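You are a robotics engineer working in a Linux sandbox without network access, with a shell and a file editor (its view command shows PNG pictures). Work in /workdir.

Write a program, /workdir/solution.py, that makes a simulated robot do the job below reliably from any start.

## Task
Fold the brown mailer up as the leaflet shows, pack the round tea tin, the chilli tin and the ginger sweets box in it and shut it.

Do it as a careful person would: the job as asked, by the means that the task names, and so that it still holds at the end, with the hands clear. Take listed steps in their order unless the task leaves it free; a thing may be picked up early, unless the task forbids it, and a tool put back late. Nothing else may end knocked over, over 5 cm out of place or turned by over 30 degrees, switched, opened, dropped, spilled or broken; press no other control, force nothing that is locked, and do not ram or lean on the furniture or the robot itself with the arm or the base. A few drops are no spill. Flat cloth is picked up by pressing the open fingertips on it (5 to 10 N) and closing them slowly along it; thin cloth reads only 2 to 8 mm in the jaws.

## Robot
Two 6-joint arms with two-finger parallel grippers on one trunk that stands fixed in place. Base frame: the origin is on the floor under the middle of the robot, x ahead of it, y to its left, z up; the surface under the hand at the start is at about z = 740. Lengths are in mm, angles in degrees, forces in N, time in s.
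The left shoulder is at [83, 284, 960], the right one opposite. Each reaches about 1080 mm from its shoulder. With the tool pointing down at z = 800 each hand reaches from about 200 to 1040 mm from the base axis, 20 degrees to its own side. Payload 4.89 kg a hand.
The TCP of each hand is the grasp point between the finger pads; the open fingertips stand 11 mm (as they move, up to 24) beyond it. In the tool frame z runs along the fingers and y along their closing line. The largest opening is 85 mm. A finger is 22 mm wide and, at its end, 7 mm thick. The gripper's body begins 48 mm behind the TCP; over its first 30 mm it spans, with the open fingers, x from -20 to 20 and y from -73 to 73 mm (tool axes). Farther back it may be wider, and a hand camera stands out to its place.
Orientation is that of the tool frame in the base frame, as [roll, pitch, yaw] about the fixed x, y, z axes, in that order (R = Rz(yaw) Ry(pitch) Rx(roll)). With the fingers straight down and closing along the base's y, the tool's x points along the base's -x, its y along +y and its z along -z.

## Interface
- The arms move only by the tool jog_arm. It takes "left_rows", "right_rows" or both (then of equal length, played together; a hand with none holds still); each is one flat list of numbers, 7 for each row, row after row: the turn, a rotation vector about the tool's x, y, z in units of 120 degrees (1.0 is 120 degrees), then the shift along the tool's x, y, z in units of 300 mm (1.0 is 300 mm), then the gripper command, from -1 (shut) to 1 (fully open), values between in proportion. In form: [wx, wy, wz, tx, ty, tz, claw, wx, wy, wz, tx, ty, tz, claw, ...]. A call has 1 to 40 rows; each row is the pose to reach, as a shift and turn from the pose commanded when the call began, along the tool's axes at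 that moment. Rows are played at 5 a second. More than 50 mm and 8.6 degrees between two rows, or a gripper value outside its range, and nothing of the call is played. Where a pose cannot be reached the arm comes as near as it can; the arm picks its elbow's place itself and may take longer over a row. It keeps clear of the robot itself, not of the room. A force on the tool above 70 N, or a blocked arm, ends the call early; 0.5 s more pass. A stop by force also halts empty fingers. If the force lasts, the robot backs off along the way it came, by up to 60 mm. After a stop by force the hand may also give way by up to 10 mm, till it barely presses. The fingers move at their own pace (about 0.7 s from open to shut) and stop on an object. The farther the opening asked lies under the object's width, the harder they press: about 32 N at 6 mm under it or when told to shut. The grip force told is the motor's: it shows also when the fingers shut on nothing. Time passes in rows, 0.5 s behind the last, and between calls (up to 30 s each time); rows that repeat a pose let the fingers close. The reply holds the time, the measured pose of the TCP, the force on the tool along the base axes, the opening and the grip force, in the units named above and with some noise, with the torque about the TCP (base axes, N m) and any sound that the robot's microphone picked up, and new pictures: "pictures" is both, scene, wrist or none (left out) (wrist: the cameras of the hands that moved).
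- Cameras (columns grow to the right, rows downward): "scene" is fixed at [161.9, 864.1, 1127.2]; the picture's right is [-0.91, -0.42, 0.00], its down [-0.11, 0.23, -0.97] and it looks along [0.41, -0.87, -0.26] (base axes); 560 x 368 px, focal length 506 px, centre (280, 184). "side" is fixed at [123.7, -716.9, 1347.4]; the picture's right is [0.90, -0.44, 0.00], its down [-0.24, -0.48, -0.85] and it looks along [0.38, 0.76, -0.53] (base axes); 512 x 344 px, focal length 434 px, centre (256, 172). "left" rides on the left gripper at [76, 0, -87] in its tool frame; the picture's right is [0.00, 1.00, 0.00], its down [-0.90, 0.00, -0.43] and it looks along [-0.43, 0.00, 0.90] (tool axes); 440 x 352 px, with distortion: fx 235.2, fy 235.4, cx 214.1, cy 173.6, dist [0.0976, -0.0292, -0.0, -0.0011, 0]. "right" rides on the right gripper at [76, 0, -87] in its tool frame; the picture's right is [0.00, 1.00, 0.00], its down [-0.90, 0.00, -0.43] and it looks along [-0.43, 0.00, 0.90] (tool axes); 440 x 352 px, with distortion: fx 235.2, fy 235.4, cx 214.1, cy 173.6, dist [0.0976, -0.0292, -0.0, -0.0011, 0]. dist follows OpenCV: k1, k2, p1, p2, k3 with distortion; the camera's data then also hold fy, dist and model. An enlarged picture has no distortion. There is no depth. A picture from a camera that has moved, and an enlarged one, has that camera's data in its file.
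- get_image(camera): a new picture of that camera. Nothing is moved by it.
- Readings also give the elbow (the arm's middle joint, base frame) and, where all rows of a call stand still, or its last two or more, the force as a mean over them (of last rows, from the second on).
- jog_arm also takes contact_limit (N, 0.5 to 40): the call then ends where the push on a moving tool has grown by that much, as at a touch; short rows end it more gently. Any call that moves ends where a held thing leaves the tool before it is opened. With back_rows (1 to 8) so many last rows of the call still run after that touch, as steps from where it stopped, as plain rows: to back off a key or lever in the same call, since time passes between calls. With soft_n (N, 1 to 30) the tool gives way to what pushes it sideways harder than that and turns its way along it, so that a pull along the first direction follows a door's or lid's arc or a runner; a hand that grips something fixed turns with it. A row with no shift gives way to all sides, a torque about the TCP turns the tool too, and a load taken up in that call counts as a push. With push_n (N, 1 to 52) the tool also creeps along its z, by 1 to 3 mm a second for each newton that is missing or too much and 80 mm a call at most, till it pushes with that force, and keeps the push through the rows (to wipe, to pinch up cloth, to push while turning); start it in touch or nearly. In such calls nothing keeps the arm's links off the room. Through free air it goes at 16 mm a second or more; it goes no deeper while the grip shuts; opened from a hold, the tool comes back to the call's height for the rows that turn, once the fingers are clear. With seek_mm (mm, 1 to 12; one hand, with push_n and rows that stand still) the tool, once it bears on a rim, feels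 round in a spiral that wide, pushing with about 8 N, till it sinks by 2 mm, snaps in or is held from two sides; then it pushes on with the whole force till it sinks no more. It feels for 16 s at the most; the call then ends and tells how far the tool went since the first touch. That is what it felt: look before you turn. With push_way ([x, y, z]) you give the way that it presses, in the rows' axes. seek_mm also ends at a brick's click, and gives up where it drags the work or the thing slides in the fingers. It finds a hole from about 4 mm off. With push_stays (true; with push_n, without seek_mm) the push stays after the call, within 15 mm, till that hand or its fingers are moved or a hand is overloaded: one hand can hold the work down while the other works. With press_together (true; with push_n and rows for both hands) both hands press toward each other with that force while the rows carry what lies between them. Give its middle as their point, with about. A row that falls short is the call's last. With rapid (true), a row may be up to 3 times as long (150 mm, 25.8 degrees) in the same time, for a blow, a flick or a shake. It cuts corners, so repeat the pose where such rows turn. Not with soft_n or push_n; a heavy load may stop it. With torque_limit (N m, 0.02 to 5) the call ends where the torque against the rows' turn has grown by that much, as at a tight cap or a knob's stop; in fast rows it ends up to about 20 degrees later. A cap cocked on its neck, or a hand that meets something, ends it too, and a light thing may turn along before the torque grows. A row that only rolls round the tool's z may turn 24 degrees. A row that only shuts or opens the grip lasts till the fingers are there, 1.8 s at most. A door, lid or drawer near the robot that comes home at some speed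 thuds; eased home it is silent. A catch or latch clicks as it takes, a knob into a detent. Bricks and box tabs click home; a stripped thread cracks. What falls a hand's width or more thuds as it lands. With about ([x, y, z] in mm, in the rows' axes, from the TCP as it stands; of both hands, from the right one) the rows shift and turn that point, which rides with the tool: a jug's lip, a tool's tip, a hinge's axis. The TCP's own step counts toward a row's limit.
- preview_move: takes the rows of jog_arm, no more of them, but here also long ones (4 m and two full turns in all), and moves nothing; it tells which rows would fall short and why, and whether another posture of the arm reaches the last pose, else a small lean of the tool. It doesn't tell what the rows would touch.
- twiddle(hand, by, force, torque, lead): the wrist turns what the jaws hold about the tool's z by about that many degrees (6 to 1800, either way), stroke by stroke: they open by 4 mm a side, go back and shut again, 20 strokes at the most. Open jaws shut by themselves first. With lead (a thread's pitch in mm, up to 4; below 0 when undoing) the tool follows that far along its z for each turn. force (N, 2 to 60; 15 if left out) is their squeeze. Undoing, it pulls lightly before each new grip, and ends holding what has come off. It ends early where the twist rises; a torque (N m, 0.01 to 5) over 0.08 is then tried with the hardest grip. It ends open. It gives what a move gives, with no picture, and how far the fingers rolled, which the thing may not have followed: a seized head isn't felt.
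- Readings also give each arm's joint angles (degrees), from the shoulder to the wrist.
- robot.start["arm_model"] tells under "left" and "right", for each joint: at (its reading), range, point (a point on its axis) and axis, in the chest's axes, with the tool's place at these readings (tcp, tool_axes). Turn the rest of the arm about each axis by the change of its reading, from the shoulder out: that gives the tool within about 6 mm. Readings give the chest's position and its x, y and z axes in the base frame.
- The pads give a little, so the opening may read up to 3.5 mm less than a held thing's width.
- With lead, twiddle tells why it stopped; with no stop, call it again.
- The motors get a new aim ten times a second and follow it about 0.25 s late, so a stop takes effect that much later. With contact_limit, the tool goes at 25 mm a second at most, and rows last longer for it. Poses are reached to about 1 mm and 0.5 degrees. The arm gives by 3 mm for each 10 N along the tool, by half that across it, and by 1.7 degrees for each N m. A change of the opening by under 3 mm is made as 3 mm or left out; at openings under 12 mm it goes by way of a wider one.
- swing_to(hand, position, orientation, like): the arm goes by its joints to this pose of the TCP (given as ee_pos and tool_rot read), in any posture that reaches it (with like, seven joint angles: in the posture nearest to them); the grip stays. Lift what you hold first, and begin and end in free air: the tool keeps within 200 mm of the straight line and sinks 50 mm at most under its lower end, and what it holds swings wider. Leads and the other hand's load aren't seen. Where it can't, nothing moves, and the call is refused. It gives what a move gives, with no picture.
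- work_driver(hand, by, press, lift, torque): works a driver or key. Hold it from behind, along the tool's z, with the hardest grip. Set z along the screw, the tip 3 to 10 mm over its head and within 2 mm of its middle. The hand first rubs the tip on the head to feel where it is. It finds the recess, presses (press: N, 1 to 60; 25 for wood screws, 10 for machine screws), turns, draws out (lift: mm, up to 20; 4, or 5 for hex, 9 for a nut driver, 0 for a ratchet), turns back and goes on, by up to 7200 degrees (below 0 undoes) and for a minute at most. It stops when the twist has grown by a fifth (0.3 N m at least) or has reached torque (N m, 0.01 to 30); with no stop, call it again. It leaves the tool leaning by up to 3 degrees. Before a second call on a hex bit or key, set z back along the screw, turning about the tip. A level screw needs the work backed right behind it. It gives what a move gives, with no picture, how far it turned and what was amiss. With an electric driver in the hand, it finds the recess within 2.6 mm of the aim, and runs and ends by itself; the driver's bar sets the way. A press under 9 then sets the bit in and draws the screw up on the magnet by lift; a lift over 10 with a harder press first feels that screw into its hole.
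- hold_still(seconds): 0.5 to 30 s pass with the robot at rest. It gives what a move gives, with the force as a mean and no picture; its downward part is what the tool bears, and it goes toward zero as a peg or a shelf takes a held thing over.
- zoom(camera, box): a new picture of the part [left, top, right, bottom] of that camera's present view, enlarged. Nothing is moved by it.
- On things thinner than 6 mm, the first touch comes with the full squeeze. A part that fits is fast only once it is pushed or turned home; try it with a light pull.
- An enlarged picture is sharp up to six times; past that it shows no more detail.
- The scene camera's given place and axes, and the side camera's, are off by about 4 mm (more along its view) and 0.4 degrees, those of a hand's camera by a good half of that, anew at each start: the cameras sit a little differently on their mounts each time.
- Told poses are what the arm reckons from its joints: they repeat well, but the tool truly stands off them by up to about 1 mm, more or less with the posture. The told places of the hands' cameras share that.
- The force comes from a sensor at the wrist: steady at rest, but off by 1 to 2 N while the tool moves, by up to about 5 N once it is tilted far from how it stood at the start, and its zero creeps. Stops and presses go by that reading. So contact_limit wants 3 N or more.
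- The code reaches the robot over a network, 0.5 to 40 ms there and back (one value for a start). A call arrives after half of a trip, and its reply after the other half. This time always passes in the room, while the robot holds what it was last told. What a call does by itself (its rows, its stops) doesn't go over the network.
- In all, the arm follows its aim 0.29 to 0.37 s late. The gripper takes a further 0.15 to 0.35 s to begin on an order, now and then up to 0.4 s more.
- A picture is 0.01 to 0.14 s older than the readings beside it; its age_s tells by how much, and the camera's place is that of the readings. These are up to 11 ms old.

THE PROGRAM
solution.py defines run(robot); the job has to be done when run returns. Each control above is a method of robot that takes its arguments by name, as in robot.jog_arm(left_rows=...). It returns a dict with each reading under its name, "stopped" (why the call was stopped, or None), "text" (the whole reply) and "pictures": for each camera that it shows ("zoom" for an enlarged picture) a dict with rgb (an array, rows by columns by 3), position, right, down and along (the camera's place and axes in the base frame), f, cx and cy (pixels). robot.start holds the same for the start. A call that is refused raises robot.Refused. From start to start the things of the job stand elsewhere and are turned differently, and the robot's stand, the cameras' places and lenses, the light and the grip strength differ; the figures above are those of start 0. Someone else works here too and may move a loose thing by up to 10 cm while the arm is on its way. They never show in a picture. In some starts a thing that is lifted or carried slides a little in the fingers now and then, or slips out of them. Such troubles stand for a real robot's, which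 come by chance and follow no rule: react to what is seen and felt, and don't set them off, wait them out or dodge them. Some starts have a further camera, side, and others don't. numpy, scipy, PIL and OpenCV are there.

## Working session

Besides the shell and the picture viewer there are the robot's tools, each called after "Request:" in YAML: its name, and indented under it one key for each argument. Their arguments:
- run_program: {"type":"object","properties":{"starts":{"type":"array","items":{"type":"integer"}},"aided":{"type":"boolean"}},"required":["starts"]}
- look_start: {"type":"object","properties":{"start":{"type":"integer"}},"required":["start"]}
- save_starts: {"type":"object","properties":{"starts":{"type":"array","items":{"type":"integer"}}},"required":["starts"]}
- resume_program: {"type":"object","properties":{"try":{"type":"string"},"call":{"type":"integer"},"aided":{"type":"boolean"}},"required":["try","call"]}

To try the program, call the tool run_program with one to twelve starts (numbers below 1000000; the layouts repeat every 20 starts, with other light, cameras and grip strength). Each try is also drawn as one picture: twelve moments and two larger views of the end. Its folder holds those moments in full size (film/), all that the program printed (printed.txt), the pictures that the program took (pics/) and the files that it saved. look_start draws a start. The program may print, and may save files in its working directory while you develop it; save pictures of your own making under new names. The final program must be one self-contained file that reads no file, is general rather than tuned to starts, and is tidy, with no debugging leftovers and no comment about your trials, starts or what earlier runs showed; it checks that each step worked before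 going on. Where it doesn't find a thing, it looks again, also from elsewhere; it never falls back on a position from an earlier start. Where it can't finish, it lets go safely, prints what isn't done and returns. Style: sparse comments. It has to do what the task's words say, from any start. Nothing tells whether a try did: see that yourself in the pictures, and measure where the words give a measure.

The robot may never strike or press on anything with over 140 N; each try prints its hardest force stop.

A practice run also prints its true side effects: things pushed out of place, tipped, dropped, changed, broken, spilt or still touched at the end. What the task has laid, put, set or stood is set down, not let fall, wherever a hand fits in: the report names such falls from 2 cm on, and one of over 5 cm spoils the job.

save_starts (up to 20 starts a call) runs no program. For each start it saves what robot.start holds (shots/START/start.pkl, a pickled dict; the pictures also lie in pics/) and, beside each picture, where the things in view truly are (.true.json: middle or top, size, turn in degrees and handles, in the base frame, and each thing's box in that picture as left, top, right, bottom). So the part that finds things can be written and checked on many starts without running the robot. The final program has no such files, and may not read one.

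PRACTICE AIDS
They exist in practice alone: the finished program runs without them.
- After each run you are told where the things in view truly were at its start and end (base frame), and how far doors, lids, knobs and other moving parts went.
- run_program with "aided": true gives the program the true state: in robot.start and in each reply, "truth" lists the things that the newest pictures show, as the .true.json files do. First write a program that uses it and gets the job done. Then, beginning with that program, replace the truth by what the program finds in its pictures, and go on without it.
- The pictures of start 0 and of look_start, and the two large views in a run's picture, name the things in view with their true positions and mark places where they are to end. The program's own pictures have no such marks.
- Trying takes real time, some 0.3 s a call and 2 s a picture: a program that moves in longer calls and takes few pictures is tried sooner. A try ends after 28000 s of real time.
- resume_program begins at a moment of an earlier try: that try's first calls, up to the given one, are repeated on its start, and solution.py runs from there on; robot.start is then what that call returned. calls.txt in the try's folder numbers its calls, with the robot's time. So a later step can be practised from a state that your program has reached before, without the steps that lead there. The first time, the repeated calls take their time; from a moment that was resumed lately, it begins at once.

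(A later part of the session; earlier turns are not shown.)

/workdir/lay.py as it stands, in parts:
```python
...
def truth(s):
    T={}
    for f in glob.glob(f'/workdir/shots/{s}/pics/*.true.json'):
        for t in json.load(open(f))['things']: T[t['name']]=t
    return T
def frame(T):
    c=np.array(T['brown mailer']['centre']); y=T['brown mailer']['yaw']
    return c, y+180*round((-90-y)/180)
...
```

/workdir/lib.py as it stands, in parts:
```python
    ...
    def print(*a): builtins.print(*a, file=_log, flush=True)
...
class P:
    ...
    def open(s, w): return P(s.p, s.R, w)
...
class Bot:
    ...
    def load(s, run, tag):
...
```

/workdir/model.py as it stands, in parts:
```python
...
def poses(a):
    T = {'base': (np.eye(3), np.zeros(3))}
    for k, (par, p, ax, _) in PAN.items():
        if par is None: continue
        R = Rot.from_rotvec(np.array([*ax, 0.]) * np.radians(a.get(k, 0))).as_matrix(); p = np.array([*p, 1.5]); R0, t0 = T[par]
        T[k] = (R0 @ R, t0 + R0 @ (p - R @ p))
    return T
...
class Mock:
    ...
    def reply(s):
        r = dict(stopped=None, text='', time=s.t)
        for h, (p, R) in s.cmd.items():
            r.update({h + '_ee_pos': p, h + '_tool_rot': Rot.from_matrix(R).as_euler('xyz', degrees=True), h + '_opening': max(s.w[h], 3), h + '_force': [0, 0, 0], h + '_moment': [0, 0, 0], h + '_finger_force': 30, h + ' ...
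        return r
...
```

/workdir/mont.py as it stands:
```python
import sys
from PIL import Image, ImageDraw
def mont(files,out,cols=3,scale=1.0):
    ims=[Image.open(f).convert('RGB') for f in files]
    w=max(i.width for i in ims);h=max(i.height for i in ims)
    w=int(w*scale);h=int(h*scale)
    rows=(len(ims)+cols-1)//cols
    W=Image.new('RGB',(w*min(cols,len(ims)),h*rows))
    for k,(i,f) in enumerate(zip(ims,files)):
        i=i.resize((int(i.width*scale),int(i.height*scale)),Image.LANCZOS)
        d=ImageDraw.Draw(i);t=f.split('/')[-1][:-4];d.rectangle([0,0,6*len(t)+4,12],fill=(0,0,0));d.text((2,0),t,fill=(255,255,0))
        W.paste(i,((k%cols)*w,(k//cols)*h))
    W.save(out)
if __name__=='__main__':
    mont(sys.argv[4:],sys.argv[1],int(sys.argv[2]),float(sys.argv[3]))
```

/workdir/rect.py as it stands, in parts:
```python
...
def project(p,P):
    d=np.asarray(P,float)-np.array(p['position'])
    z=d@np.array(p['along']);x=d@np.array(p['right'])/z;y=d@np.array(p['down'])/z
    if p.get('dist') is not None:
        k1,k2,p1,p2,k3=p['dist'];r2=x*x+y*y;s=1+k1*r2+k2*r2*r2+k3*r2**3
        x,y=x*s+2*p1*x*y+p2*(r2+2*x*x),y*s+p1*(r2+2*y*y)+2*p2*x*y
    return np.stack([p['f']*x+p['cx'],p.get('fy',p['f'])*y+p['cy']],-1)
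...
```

```bash
cd /workdir && cat kin.py; cat t8.py | head -40; cat rect.py; ls v
```

```text
import numpy as np, pickle
from scipy.spatial.transform import Rotation as Rot
IDX = [0, 1, 3, 4, 5, 6]
def rod(a, t):
    K = np.array([[0, -a[2], a[1]], [a[2], 0, -a[0]], [-a[1], a[0], 0]])
    return np.eye(3) + np.sin(t) * K + (1 - np.cos(t)) * K @ K
class Arm:
    def __init__(s, start, h):
        m = start['arm_model'][h]; c = np.array(start['chest position'])
        s.q0 = np.array(m['at'])[IDX]; s.rng = np.array(m['range'])[IDX]
        s.P = np.array(m['point'])[IDX] + c; s.A = np.array(m['axis'])[IDX]; s.A /= np.linalg.norm(s.A, axis=1)[:, None]
        s.tcp = np.array(m['tcp']) + c; s.R = np.array(m['tool_axes']).T; s.h = h
    def fk(s, q):
        R, t = np.eye(3), np.zeros(3); P, Ax = [], []
        for i in range(6):
            P.append(R @ s.P[i] + t); Ax.append(R @ s.A[i])
            Ri = rod(s.A[i], np.radians(q[i] - s.q0[i]))
            t = t + R @ (s.P[i] - Ri @ s.P[i]); R = R @ Ri
        return R @ s.tcp + t, R @ s.R, np.array(P), np.array(Ax)
    def ik(s, p, R, q):
        q = np.array(q, float)
        for _ in range(40):
            p0, R0, P, Ax = s.fk(q)
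            e = np.r_[p - p0, 300 * Rot.from_matrix(R @ R0.T).as_rotvec()]
            if np.abs(e).max() < 0.05: break
            J = np.vstack([np.cross(Ax, p0 - P).T, 300 * Ax.T])
            d = J.T @ np.linalg.solve(J @ J.T + 25 * np.eye(6), e)
            q += np.degrees(d) * min(1, 0.3 / np.abs(d).max())
        return q, np.abs(e).max()
    def caps(s, q):
        p, R, P, Ax = s.fk(q)
        u = lambda v: v / np.linalg.norm(v)
        n = u(P[1] - P[0]); up = np.array([0, 0, 1.]); el = P[2] + 131 * n; a = u(el - P[1]); f = u(P[3] - P[2]); z = R[:, 2]; c = P[5] - 100 * z; w = u(c - P[4])
        return dict(shoulder=(P[0] - 100 * up, P[0] + 20 * up, 60), sh2=(P[1] - 100 * n, P[1] + 20 * n, 60), upper=(P[1], P[1] + 400 * a, 50),
                    elbow=(P[2] + 20 * n, P[2] + 140 * n, 55), fore=(P[2] + 10 * f, P[2] + 390 * f, 38), w1=(P[3] - 20 * n, P[3] + 120 * n, 40),
                    w2=(P[4] - 10 * w, P[4] + 110 * w, 40), w2b=(c - 20 * z, c + 60 * z, 40), hand=(p - 142 * z, p - 60 * z, 40))
def segdist(a, b, c, d):
    t = np.linspace(0, 1, 25)[:, None]; X = a + (b - a) * t; v = d - c
    k = np.clip((X - c) @ v / max(v @ v, 1e-9), 0, 1)[:, None]
    return np.linalg.norm(X - c - k * v, axis=1).min()
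def capdist(A, B):
    return sorted((segdist(a[0], a[1], b[0], b[1]) - a[2] - b[2], i, j) for i, a in A.items() for j, b in B.items())
from functools import lru_cache
from scipy.spatial import cKDTree
def _box(lo, hi, st=6):
    g = [np.linspace(a, b, max(2, int(np.ceil((b - a) / st)) + 1)) for a, b in zip(lo, hi)]
    X = np.stack(np.meshgrid(*g, indexing='ij'), -1).reshape(-1, 3)
    return X[((X == lo) | (X == hi)).any(1)]
@lru_cache(200)
def cloud(w):
    r = 11 + np.sqrt(57.5**2 - (37 - (85 - w) / 2)**2) - 44; h = w / 2
    t = np.arctan2(44, 37) - np.arctan2(r + 33, 37 - (85 - w) / 2); t = -t
    D = (30.6 + 31.7 * np.cos(t - 0.119), -83.5 + 31.7 * np.sin(t - 0.119)); K = (h + 25.5, r - 51); F = (h + 7.7, r - 44.5)
    def link(a, b, hx, rad):
        a, b = np.array(a), np.array(b); o = []
        for k in np.linspace(0, 1, int(np.linalg.norm(b - a) / 6) + 2):
            c = a + (b - a) * k
            o += [(x, c[0] + rad * np.cos(p), c[1] + rad * np.sin(p)) for x in np.linspace(-hx, hx, 4) for p in np.arange(0, 6.28, 1.047)]
        return np.array(o)
    f = np.vstack([_box((-11, h, r - 37.5), (11, h + 6.5, r), 4), _box((-7, h + 6.5, r - 42), (7, h + 13, r - 6.5)), link(K, D, 14, 6), link(K, F, 14, 6), link((13.2, -77.5), F, 19.5, 6), link((30.6, -83.5), D, 12, 6)])
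    cyl = np.array([(37.5 * np.cos(p), 37.5 * np.sin(p), z) for p in np.arange(0, 6.28, .2) for z in np.arange(-155, -100, 7)])
    return np.vstack([f, f * (1, -1, 1), _box((-30, -42, -103), (30, 42, -75)), _box((-15, -13, -75), (15, 13, -50)), cyl, _box((-54, -16, -121), (-30, 16, -85)), _box((66, -15, -118), (100, 15, -85)), _box((37, -5, -112), (66, 5, -102))])
def ptseg(X, c):
    v = c[1] - c[0]; k = np.clip((X - c[0]) @ v / (v @ v), 0, 1)[:, None]
    return np.linalg.norm(X - c[0] - k * v, axis=1).min() - c[2]
def geom(arm, q, w):
    p, R, _, _ = arm.fk(q); c = arm.caps(q); c.pop('hand')
    return c, p + cloud(int(round(w / 2) * 2)) @ R.T
def pairdist(a, b):
    o = capdist(a[0], b[0])[:1]
    o += [(ptseg(a[1], c), 'hand', k) for k, c in b[0].items()] + [(ptseg(b[1], c), k, 'hand') for k, c in a[0].items()]
    if np.linalg.norm(a[1].mean(0) - b[1].mean(0)) < 300: o.append((cKDTree(a[1]).query(b[1][::2], distance_upper_bound=80)[0].min(), 'hand', 'hand'))
    return min(o)
def selfdist(a):
    c = a[0]; base = {k: c[k] for k in ('shoulder', 'sh2', 'upper')}
    return min(capdist(base, {k: c[k] for k in ('w1', 'w2', 'w2b')})[:1] + [(ptseg(a[1], v), k, 'hand') for k, v in base.items()] + [(ptseg(a[1], c['fore']), 'fore', 'hand')])
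MOCK=True
exec(open('lib.py').read()); exec(open('steps.py').read())
from model import *
base=dict(front=89,back=89,Rfe=90,Rbe=90,Lfe=90,Lbe=90,Rout=90,Rtop=90,Rin=90,Lout=90,Ltop=90,Lin=90)
for e in (-20,0,30,60,90,120,150): print('wing',e,clear(wing_pose(1,e),dict(base,Rwing=e,lid=3*cosd(e))), clear(wing_pose(-1,e),dict(base,Lwing=e,flap=58,lid=3*cosd(e))))
import json,numpy as np,cv2
from PIL import Image
def load(f):
    p=json.load(open(f+'.json'));p['rgb']=np.array(Image.open(f+'.png').convert('RGB'));return p
def project(p,P):
    d=np.asarray(P,float)-np.array(p['position'])
    z=d@np.array(p['along']);x=d@np.array(p['right'])/z;y=d@np.array(p['down'])/z
    if p.get('dist') is not None:
        k1,k2,p1,p2,k3=p['dist'];r2=x*x+y*y;s=1+k1*r2+k2*r2*r2+k3*r2**3
        x,y=x*s+2*p1*x*y+p2*(r2+2*x*x),y*s+p1*(r2+2*y*y)+2*p2*x*y
    return np.stack([p['f']*x+p['cx'],p.get('fy',p['f'])*y+p['cy']],-1)
def rect(p,c,yaw,xr,yr,s,z=743):
    X,Y=np.meshgrid(np.arange(xr[0],xr[1],1/s),np.arange(yr[1],yr[0],-1/s))
    a=np.radians(yaw)
    P=np.stack([c[0]+X*np.cos(a)-Y*np.sin(a),c[1]+X*np.sin(a)+Y*np.cos(a),X*0+z],-1)
    uv=(project(p,P)-0.5).astype(np.float32)
    return cv2.remap(p['rgb'],uv[...,0],uv[...,1],cv2.INTER_CUBIC)
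if __name__=='__main__':
    out=None
    for k in (8,9,11,12,10):
        im=rect(load(f'runs/002_start1/pics/{k:03d}_zoom'),(326,-143.3),-95.7,(-230,230),(-130,290),3)
        out=im if out is None else np.where((cv2.erode((im.sum(2)>0).astype(np.uint8),np.ones((9,9)))>0)[...,None],im,out)
    out=np.ascontiguousarray(out)
    for x in range(-220,230,20):
        for y in range(-120,290,20):
            cv2.circle(out,((x+230)*3,(290-y)*3),2 if x and y else 3,(0,0,255),-1)
    Image.fromarray(out).save('v/m.png')
m.png
m2.png
scene_a.png
scene_b.png
```

```bash
cd /workdir && python3 lay.py && sed -n '/^def whole/,/^def run/p' runs/027_start18/exp.py | cut -c1-200; python3 mont.py v/m2.png 4 0.75 shots/0/pics/000_scene.png shots/0/pics/000_side.png shots/0/pics/000_left.png shots/0/pics/000_right.png shots/5/pics/000_scene.png shots/5/pics/000_side.png shots/5/pics/000_left.png shots/5/pics/000_right.png shots/13/pics/000_scene.png shots/13/pics/000_side.png shots/13/pics/000_left.png shots/13/pics/000_right.png
```

```text
def whole(b):
    b.go(left=home(-1), right=home(1))
    back_wall(b); b.mark('back'); overfold(b); b.mark('walls')
    grip_front(b); carry(b, (450, -100), -90); drop_front(b); b.mark('carried')
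    relocate(b)
    b.stage('hold'); press(b, 1, (140, 0), 25, 60); b.go(left=home(-1)); ears(b, -1); unpress(b, 1); b.go(right=home(1), left=home(-1)); b.mark('lears')
    relocate(b)
    b.stage('hold'); press(b, -1, (-50, -9), 22, z=-7); ears(b, 1); b.mark('rears')
    if MOCK: lift_side(b, 1); b.mark('rlift'); roll(b, 1)
def run(robot):
```

View /workdir/v/m.png

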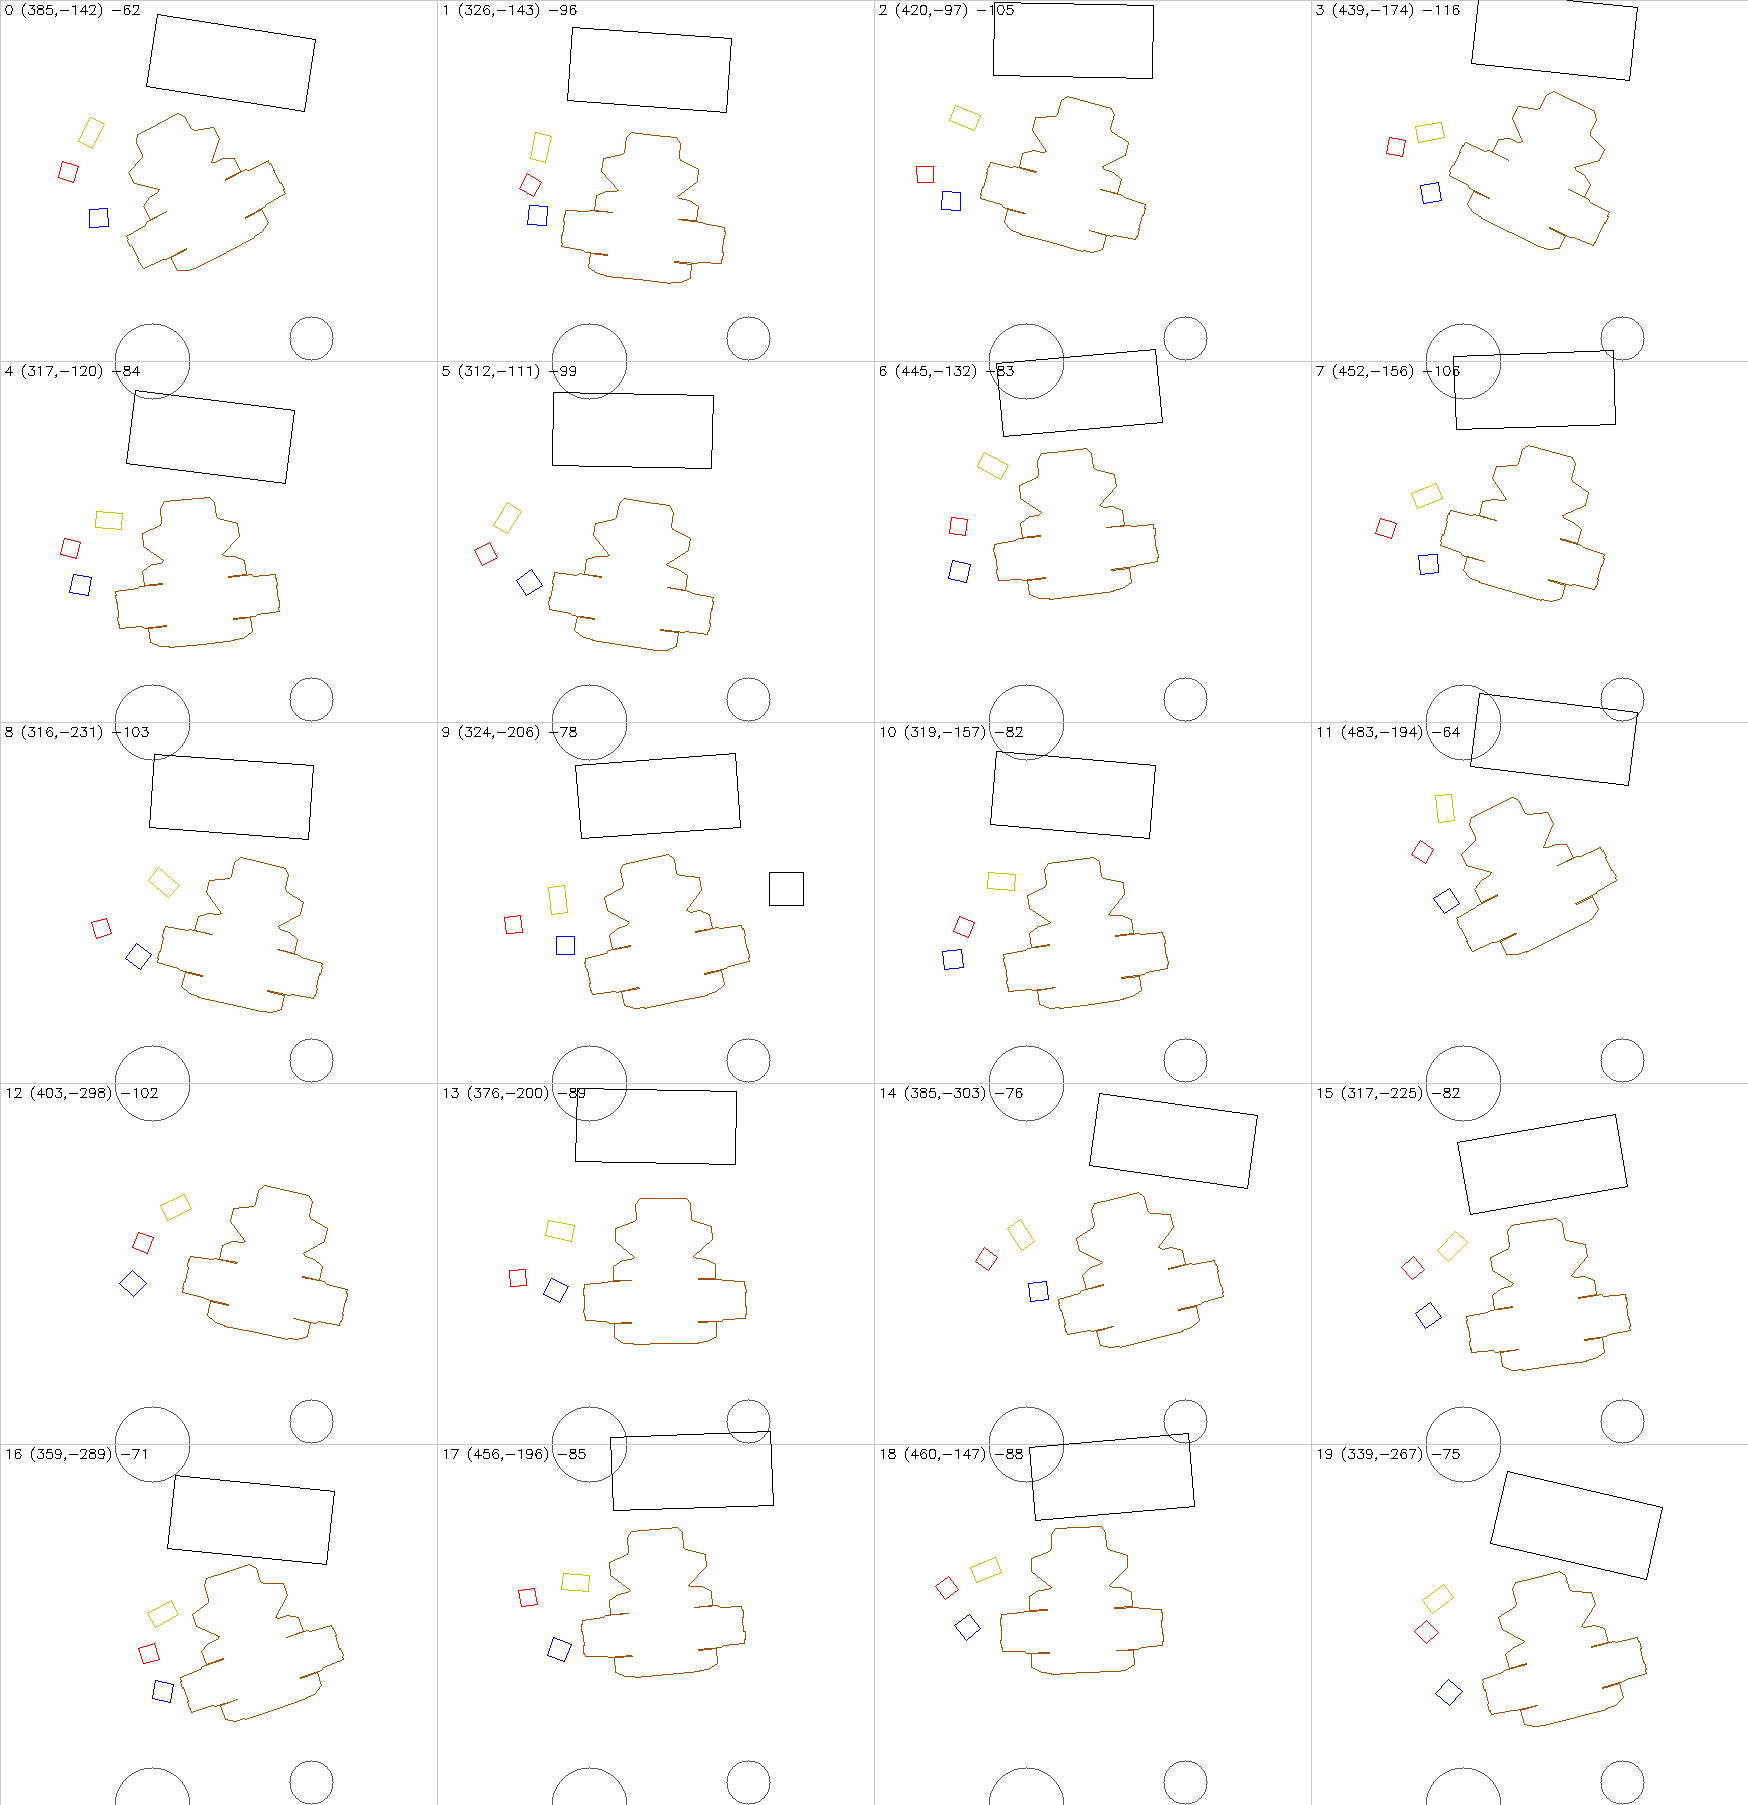

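View /workdir/v/m2.png

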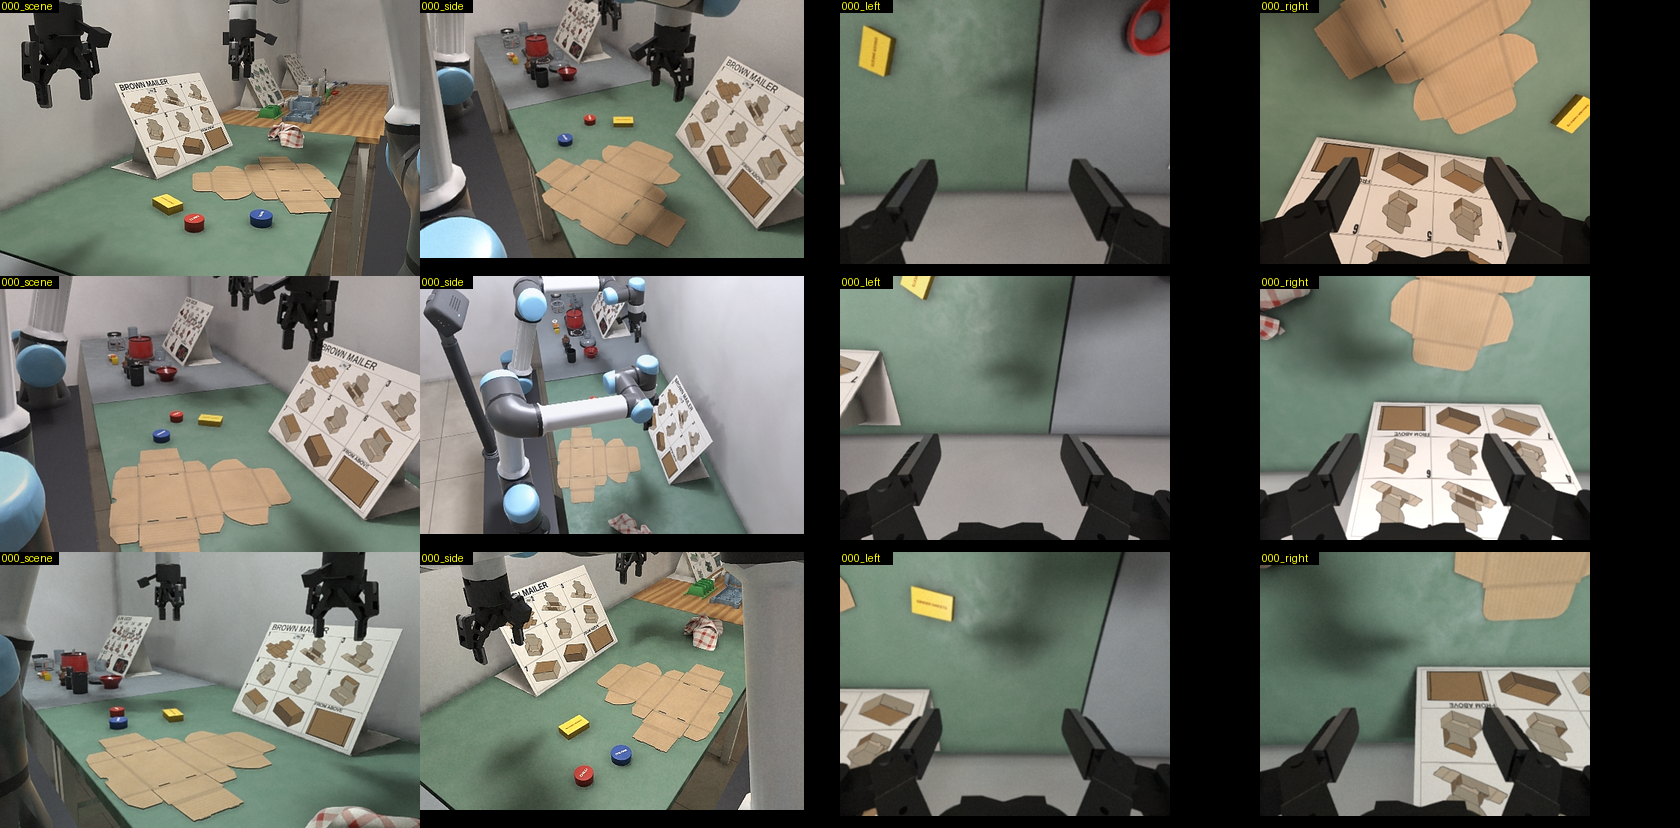

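```bash
cd /workdir && python3 - <<'E'
import pickle,numpy as np
from lay import *
for s in range(20):
    d=pickle.load(open('/workdir/shots/%d/start.pkl'%s,'rb')); T=truth(s); c,yaw=frame(T)
    L=T.get('mailer leaflet')
    print(s,np.round(d['left_ee_pos']).astype(int),np.round(d['right_ee_pos']).astype(int),np.round(d['right_tool_rot']).astype(int),'z',c[2],'chest',np.round(d['chest position']).astype(int),'leaf',L and (L['centre'],L['yaw']),[T[n]['centre'][:2] for n in ('round tea tin','chilli tin','ginger sweets box')], [k for k in T if not k.startswith('brown') and k not in('round tea tin','chilli tin','ginger sweets box','mailer leaflet')])
print({k:(type(v).__name__) for k,v in d['pictures']['left'].items()}); print(T['round tea tin'],T['ginger sweets box'],T['chilli tin'])
E
grep -n "heard" -r runs/042_start18/log.txt | head -3; grep -n "held thing" -r runs/*/log.txt | head -3 | cut -c1-300
```

```text
0 [ 655  383 1033] [ 537 -162 1028] [ 180    0 -180] z 741.0 chest [  0   0 960] leaf ([784.0, -208.0, 873.0], -99.0) [[376.0, 140.0], [497.0, 220.0], [600.0, 159.0]] []
1 [ 623  289 1082] [ 571 -279 1048] [-180    0  180] z 741.0 chest [  0   0 960] leaf ([766.0, -160.0, 873.0], -94.0) [[383.0, 135.0], [463.0, 154.0], [562.0, 127.0]] []
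2 [ 494  265 1058] [ 668 -208 1000] [ 180    0 -180] z 741.0 chest [  0   0 960] leaf ([843.0, -125.0, 873.0], -91.0) [[421.0, 197.0], [491.0, 265.0], [639.0, 160.0]] []
3 [552 246 983] [ 582 -328 1053] [-180    0 -180] z 741.0 chest [  0   0 960] leaf ([856.0, -240.0, 873.0], -96.0) [[442.0, 84.0], [564.0, 177.0], [602.0, 87.0]] []
4 [ 567  308 1001] [ 552 -234  977] [-180    0  180] z 741.0 chest [  0   0 960] leaf ([750.0, -154.0, 873.0], -97.0) [[361.0, 188.0], [456.0, 214.0], [530.0, 113.0]] []
5 [ 687  364 1074] [ 560 -203 1070] [180   0 180] z 741.0 chest [  0   0 960] leaf ([767.0, -115.0, 873.0], -91.0) [[367.0, 157.0], [442.0, 271.0], [536.0, 215.0]] []
6 [ 590  334 1023] [ 617 -231 1027] [ 180    0 -180] z 741.0 chest [  0   0 960] leaf ([865.0, -141.0, 873.0], -85.0) [[396.0, 175.0], [515.0, 177.0], [673.0, 88.0]] []
7 [ 538  158 1065] [ 683 -255 1037] [ 180    0 -180] z 741.0 chest [  0   0 960] leaf ([873.0, -189.0, 873.0], -88.0) [[415.0, 90.0], [509.0, 202.0], [595.0, 95.0]] []
8 [ 652  150 1027] [ 490 -362 1042] [180   0 180] z 741.0 chest [  0   0 960] leaf ([753.0, -210.0, 873.0], -94.0) [[334.0, 36.0], [407.0, 133.0], [527.0, -31.0]] []
9 [ 572  164 1054] [ 621 -359 1040] [-180    0  180] z 741.0 chest [  0   0 960] leaf ([755.0, -182.0, 873.0], -86.0) [[362.0, 62.0], [416.0, 199.0], [482.0, 82.0]] ['tea towel']
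10 [ 554  275 1013] [ 664 -324 1052] [ 180    0 -180] z 741.0 chest [  0   0 960] leaf ([757.0, -123.0, 873.0], -95.0) [[325.0, 192.0], [411.0, 164.0], [530.0, 64.0]] ['feed hopper', 'tea towel']
11 [ 609  163 1016] [ 682 -366 1030] [-180    0 -180] z 741.0 chest [  0   0 960] leaf ([904.0, -240.0, 873.0], -97.0) [[479.0, 43.0], [608.0, 106.0], [723.0, 47.0]] []
12 [600  -1 994] [ 524 -382 1020] [-180    0 -180] z 741.0 chest [  0   0 960] leaf None [[422.0, 50.0], [530.0, 24.0], [623.0, -64.0]] []
13 [ 623  200 1023] [ 680 -378 1004] [-180    0  180] z 741.0 chest [  0   0 960] leaf ([835.0, -177.0, 873.0], -91.0) [[404.0, 88.0], [437.0, 187.0], [561.0, 76.0]] ['tea towel']
14 [ 560   19 1066] [ 576 -401 1048] [-180    0  180] z 741.0 chest [  0   0 960] leaf ([798.0, -389.0, 873.0], -98.0) [[401.0, -33.0], [486.0, 104.0], [550.0, 13.0]] []
15 [544 136 993] [ 604 -451 1059] [ 180    0 -180] z 741.0 chest [  0   0 960] leaf ([736.0, -210.0, 873.0], -80.0) [[337.0, 92.0], [462.0, 132.0], [520.0, 28.0]] ['tea towel']
16 [656   2 978] [ 519 -436 1065] [-180    0 -180] z 741.0 chest [  0   0 960] leaf ([750.0, -261.0, 873.0], -96.0) [[299.0, -29.0], [398.0, 8.0], [502.0, -30.0]] []
17 [ 545  133 1073] [ 573 -358 1016] [-180    0 -180] z 741.0 chest [  0   0 960] leaf ([878.0, -271.0, 873.0], -88.0) [[409.0, 78.0], [546.0, 160.0], [585.0, 35.0]] []
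18 [ 590  253 1055] [ 559 -274  990] [-180    0 -180] z 741.0 chest [  0   0 960] leaf ([864.0, -226.0, 873.0], -85.0) [[468.0, 153.0], [572.0, 208.0], [619.0, 106.0]] []
19 [ 560   28 1071] [ 602 -426 1063] [-180    0  180] z 741.0 chest [  0   0 960] leaf ([736.0, -299.0, 873.0], -103.0) [[296.0, 37.0], [455.0, 96.0], [542.0, 66.0]] []
{'position': 'ndarray', 'right': 'ndarray', 'down': 'ndarray', 'along': 'ndarray', 'f': 'float', 'cx': 'float', 'cy': 'float', 'fy': 'float', 'dist': 'ndarray', 'model': 'str', 'age_s': 'float', 'rgb': 'ndarray'}
{'name': 'round tea tin', 'centre': [296.0, 37.0, 751.0], 'size': [49.0, 49.0, 22.0], 'yaw': 139.0, 'tilt': 0, 'foot_top_z': [740.0, 762.0]} {'name': 'ginger sweets box', 'centre': [542.0, 66.0, 750.0], 'size': [70.0, 42.0, 20.0], 'yaw': -52.0, 'tilt': 0, 'foot_top_z': [740.0, 760.0], 'box': [212, 72, 262, 122]} {'name': 'chilli tin', 'centre': [455.0, 96.0, 752.0], 'size': [43.0, 43.0, 24.0], 'yaw': 44.0, 'tilt': 0, 'foot_top_z': [740.0, 764.0], 'box': [244, 14, 277, 52]}
30:  [113] ['heard: click, click']
runs/016_start18/log.txt:13:  [17] ['stopped in row 5 (left hand): the held thing left the tool']
runs/016_start18/log.txt:30:  [38] ['stopped in row 3 (left hand): the held thing left the tool']
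runs/032_start18/log.txt:54:  [93] ['stopped in row 11 (right hand): the held thing left the tool; the commanded pose is now the measured one']
```

```bash
cd /workdir && mkdir -p src && cat > src/a_core.py <<'E'
"""Folds the brown mailer, packs the two tins and the sweets box and shuts it.

Motions are written for the right hand in a frame on the work (X right, Y back, Z up from the table).
The left hand plays them mirrored, so +X is always the moving hand's own side.
"""
import re

import cv2
import numpy as np
from scipy.ndimage import map_coordinates
from scipy.optimize import least_squares
from scipy.spatial.transform import Rotation

TABLE = 740.0
OWN, BACK, ACROSS, FRONT = 0, 90, 180, 270


class Trouble(Exception):
    """A step did not work."""


def vec(*values):
    return np.array(values, float)


def sind(angle):
    return np.sin(np.radians(angle))


def cosd(angle):
    return np.cos(np.radians(angle))


def unit(angle):
    return vec(cosd(angle), sind(angle))


def spin(axis, angle):
    return Rotation.from_euler(axis, angle, degrees=True).as_matrix()


def wrap(angle, period=360):
    return (angle + period / 2) % period - period / 2


def tool(camera, lean=0, tilt=0):
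    """Fingers down with the camera toward one bearing, then the body tilted toward another."""
    return spin('z', lean) @ spin('y', tilt) @ spin('z', camera - lean) @ np.diag([1., -1, -1])


def finger_reach(opening):
    return np.sqrt(57.5 ** 2 - (opening / 2 - 5.5) ** 2) - 33


class Pose:
    def __init__(self, p, R, w):
        self.p, self.R, self.w = np.array(p, float), np.array(R, float), float(w)

    def moved(self, x=0, y=0, z=0):
        return Pose(self.p + (x, y, z), self.R, self.w)

    def drawn(self, distance):
        return Pose(self.p - distance * self.R[:, 2], self.R, self.w)

    def open(self, opening):
        return Pose(self.p, self.R, opening)

    def tip(self):
        return self.p + finger_reach(self.w) * self.R[:, 2]

    def turn_to(self, other):
        return Rotation.from_matrix(self.R.T @ other.R).as_rotvec(degrees=True)

    def toward(self, other, share):
        turn = Rotation.from_rotvec(self.turn_to(other) * share, degrees=True).as_matrix()
        return Pose(self.p + (other.p - self.p) * share, self.R @ turn, self.w + (other.w - self.w) * share)


def at(point, R, w=0, x=0, y=0):
    """The pose that puts the spot (x, y) of the fingertips' plane at the point."""
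    return Pose(np.array(point, float) - R @ vec(x, y, finger_reach(w)), R, w)


SHUT_TIP = np.array([(i * x, j * y, z) for x, y, z in ((11, 6.5, 0), (7, 13, -6.5)) for i in (1, -1) for j in (1, -1)])


def poke(point, normal, R):
    """Shut fingers that just touch the plane through the point, their lowest corner at its height."""
    corners = SHUT_TIP @ R.T
    return at(vec(*point) - normal * (corners @ normal).max() - (0, 0, corners[:, 2].min()), R)


class Frame:
    def __init__(self, x, y, yaw, z=TABLE):
        self.origin, self.yaw, self.axes = vec(x, y, z), yaw, spin('z', yaw)

    def world(self, points):
        return np.asarray(points, float) @ self.axes.T + self.origin

    def local(self, points):
        return (np.asarray(points, float) - self.origin) @ self.axes

    def moved(self, x=0, y=0, yaw=0):
        place = self.world((x, y, 0))
        return Frame(place[0], place[1], self.yaw + yaw, place[2])


class Hand:
    def __init__(self, rig, name):
        self.rig, self.name, self.side = rig, name, 1 if name == 'right' else -1
        self.flip, self.swap = np.diag([self.side, 1., 1]), np.diag([1., self.side, 1])
        self.aim = self.measured()

    def read(self, what):
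        return self.rig.reply[f'{self.name}_{what}']

    def measured(self):
        R = Rotation.from_euler('xyz', self.read('tool_rot'), degrees=True).as_matrix()
        return Pose(self.read('ee_pos'), R, np.clip(self.read('opening'), 0, 85))

    def world(self, pose, frame=None):
        frame = frame or self.rig.box
        return Pose(frame.world(self.flip @ pose.p), frame.axes @ self.flip @ pose.R @ self.swap, pose.w)

    def local(self, pose, frame=None):
        frame = frame or self.rig.box
        return Pose(self.flip @ frame.local(pose.p), self.flip @ frame.axes.T @ pose.R @ self.swap, pose.w)

    def now(self, frame=None):
        return self.local(self.aim, frame)

    def real(self, frame=None):
        return self.local(self.measured(), frame)

    def force(self):
        return self.flip @ self.rig.box.axes.T @ vec(*self.read('force'))

    def go(self, path, frame=None, step=30, turn=7, **options):
        """Plays the poses in turn; returns the reason of a stop by touch or by a loss, if any."""
        rows, last = [], self.aim
        for pose in path if isinstance(path, list) else [path]:
            pose = self.world(pose, frame)
            span = max(np.linalg.norm(pose.p - last.p) / step, np.linalg.norm(last.turn_to(pose)) / turn, 1e-3)
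            count = int(np.ceil(span))
            rows += [last.toward(pose, i / count) for i in range(1, count + 1)]
            last = pose
        stop = None
        while rows:
            played, why = self.play(rows[:40], **options)
            stop = why or stop
            rows = [] if why == 'touch' else rows[played:]
        return stop

    def play(self, poses, **options):
        rows = [np.r_[self.aim.turn_to(q) / 120, self.aim.R.T @ (q.p - self.aim.p) / 300, np.clip(q.w / 42.5 - 1, -1, 1)]
                for q in poses]
        text = self.rig.call('jog_arm', **{self.name + '_rows': np.ravel(rows).tolist()}, **options)['text']
        self.aim = poses[-1]
        if not self.rig.reply['stopped'] and 'out of reach' not in text:
            if np.linalg.norm(self.read('force')) > 45:
                raise Trouble(f'the {self.name} hand met something hard')
            return len(poses), None
        other = self.rig.other(self)
        held = other.aim
        for hand in (self, other) if self.rig.reply['stopped'] else (self,):
            hand.aim = hand.measured().open(hand.aim.w)
        if 'held thing left' in text:
            outcome = max(int(re.search(r'in row (\d+)', text).group(1)) - 1, 0), 'loss'
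        elif 'contact_limit' in options and 'as was asked' in text:
            outcome = len(poses), 'touch'
        else:
            raise Trouble(f'the {self.name} arm was stopped: {self.rig.reply["stopped"] or "out of reach"}')
        if np.linalg.norm(held.p - other.aim.p) > 2:
            other.play([held] * 2)
        return outcome

    def feel(self, start, way, least=3.0, steps=8):
        """Steps on from the start until something resists; returns how far off it lay, or None."""
        self.go([start] * 3, step=8)
        self.free_force, origin = self.force(), self.real().p
        for i in range(1, steps + 1):
            self.go([start.moved(*(way * 2 * i))] * 3)
            push = (self.free_force - self.force()) @ way
            if push > least:
                return (self.real().p - origin) @ way - push / 25
        return None


class Rig:
    def __init__(self, robot):
        self.robot, self.reply = robot, robot.start
        self.box = Frame(400, -180, -90)
        self.left, self.right = Hand(self, 'left'), Hand(self, 'right')
        self.clicks = 0

    def other(self, hand):
        return self.left if hand is self.right else self.right

    def call(self, control, **arguments):
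        self.reply = getattr(self.robot, control)(**arguments)
        self.clicks += sum(line.count('click') for line in self.reply['text'].splitlines() if line.startswith('heard'))
        return self.reply

    def wait(self, seconds):
        self.call('hold_still', seconds=seconds)
E
python3 - <<'E'
import pickle,numpy as np,cv2
from lay import *
from rect import project
for s in range(20):
    d=pickle.load(open('/workdir/shots/%d/start.pkl'%s,'rb')); T=truth(s); c,yaw=frame(T)
    R=np.array([[np.cos(np.radians(yaw)),-np.sin(np.radians(yaw))],[np.sin(np.radians(yaw)),np.cos(np.radians(yaw))]])
    o=[]
    for k in ('right','left','scene'):
        p=d['pictures'][k]; im=cv2.blur(p['rgb'],(3,3)).astype(float); H,W=im.shape[:2]
        def col(P):
            uv=project(p,P).astype(int); m=(uv[:,0]>0)&(uv[:,0]<W)&(uv[:,1]>0)&(uv[:,1]<(H if k=='scene' else 215))
            return np.median(im[uv[m,1],uv[m,0]],0).astype(int) if m.sum()>2 else None
        g=np.array([(x,y) for x in range(-60,61,20) for y in range(0,260,15)]); 
        card=col(np.c_[c[:2]+g@R.T,np.full(len(g),743)])
        g=np.array([(x,y) for x in (-170,-150,150,170) for y in range(130,280,15)]); tab=col(np.c_[c[:2]+g@R.T,np.full(len(g),740)])
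        t=''
        if k!='right':
          for n in ('round tea tin','chilli tin','ginger sweets box'):
            v=col(np.array([np.array(T[n]['centre'])+(16*np.cos(a),16*np.sin(a),11) for a in np.arange(0,6.3,.5)]))
            if v is not None and k=='left': t+=' %s%s'%(n[:2],v)
        o.append('%s c%s t%s%s'%(k[0],card,tab,t) if k!='left' else t)
    print(s,*o)
E
```

```text
0 r c[207 160 116] t[129 143 117]  gi[228 192  69] s c[200 168 128] t[121 149 125]
1 r c[232 185 141] t[149 168 144]  gi[232 235 142] s c[210 181 143] t[128 155 137]
2 r c[196 168 131] t[123 151 133]  ro[109 124 175] ch[194 119 119] gi[243 217  95] s c[195 163 128] t[115 140 122]
3 r c[214 177 133] t[126 148 125]  ro[ 96 117 182] ch[232 118 110] gi[254 232 106] s c[194 166 127] t[116 141 122]
4 r c[202 168 126] t[116 137 117]  ch[208 105 101] gi[243 208  71] s c[191 153 114] t[116 132  99]
5 r c[210 175 140] t[133 158 142]  gi[247 234 140] s c[200 165 131] t[120 142 127]
6 r c[223 187 150] t[130 154 138]  ch[225 102 102] gi[242 232 123] s c[228 190 152] t[132 154 136]
7 r c[191 161 128] t[114 137 125]  ro[101 115 179] ch[152  72  71] gi[254 225 108] s c[185 156 127] t[104 126 116]
8 r c[161 136 104] t[ 98 120 104]  gi[228 203  80] s c[190 159 127] t[109 130 108]
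9 r c[187 155 120] t[124 145 129]  gi[255 254 176] s c[214 172 133] t[128 148 128]
10 r c[223 186 137] t[135 157 132]  ch[230 130 114] gi[254 254  99] s c[196 168 128] t[113 139 115]
11 r c[189 156 120] t[124 141 125]  ro[123 146 211] ch[227 122 116] gi[254 242 115] s c[234 190 143] t[138 160 133]
12 r c[190 162 125] t[111 136 117]  ch[134  60  55] gi[221 182  76] s c[205 168 127] t[121 144 121]
13 r c[189 162 126] t[120 147 129]  gi[251 222 102] s c[191 169 132] t[117 147 129]
14 r c[218 179 129] t[136 157 128]  ch[168  75  69] gi[206 166  97] s c[231 180 128] t[135 151 118]
15 r c[255 255 209] t[221 249 215]  ch[189 102  98] gi[246 218  99] s c[200 157 118] t[118 133 111]
16 r c[252 211 156] t[159 181 151]  ro[127 141 118] s c[233 192 142] t[142 163 136]
17 r c[199 172 137] t[125 152 135]  ro[160 176 239] ch[234 130 128] gi[254 254 177] s c[210 176 139] t[128 150 133]
18 r c[249 204 149] t[155 176 146]  ro[134 151 207] ch[208 115 105] gi[244 237 133] s c[215 180 135] t[131 155 129]
19 r c[168 148 118] t[105 133 120]  ch[146  66  61] gi[212 186 103] s c[223 188 146] t[128 154 132]
```

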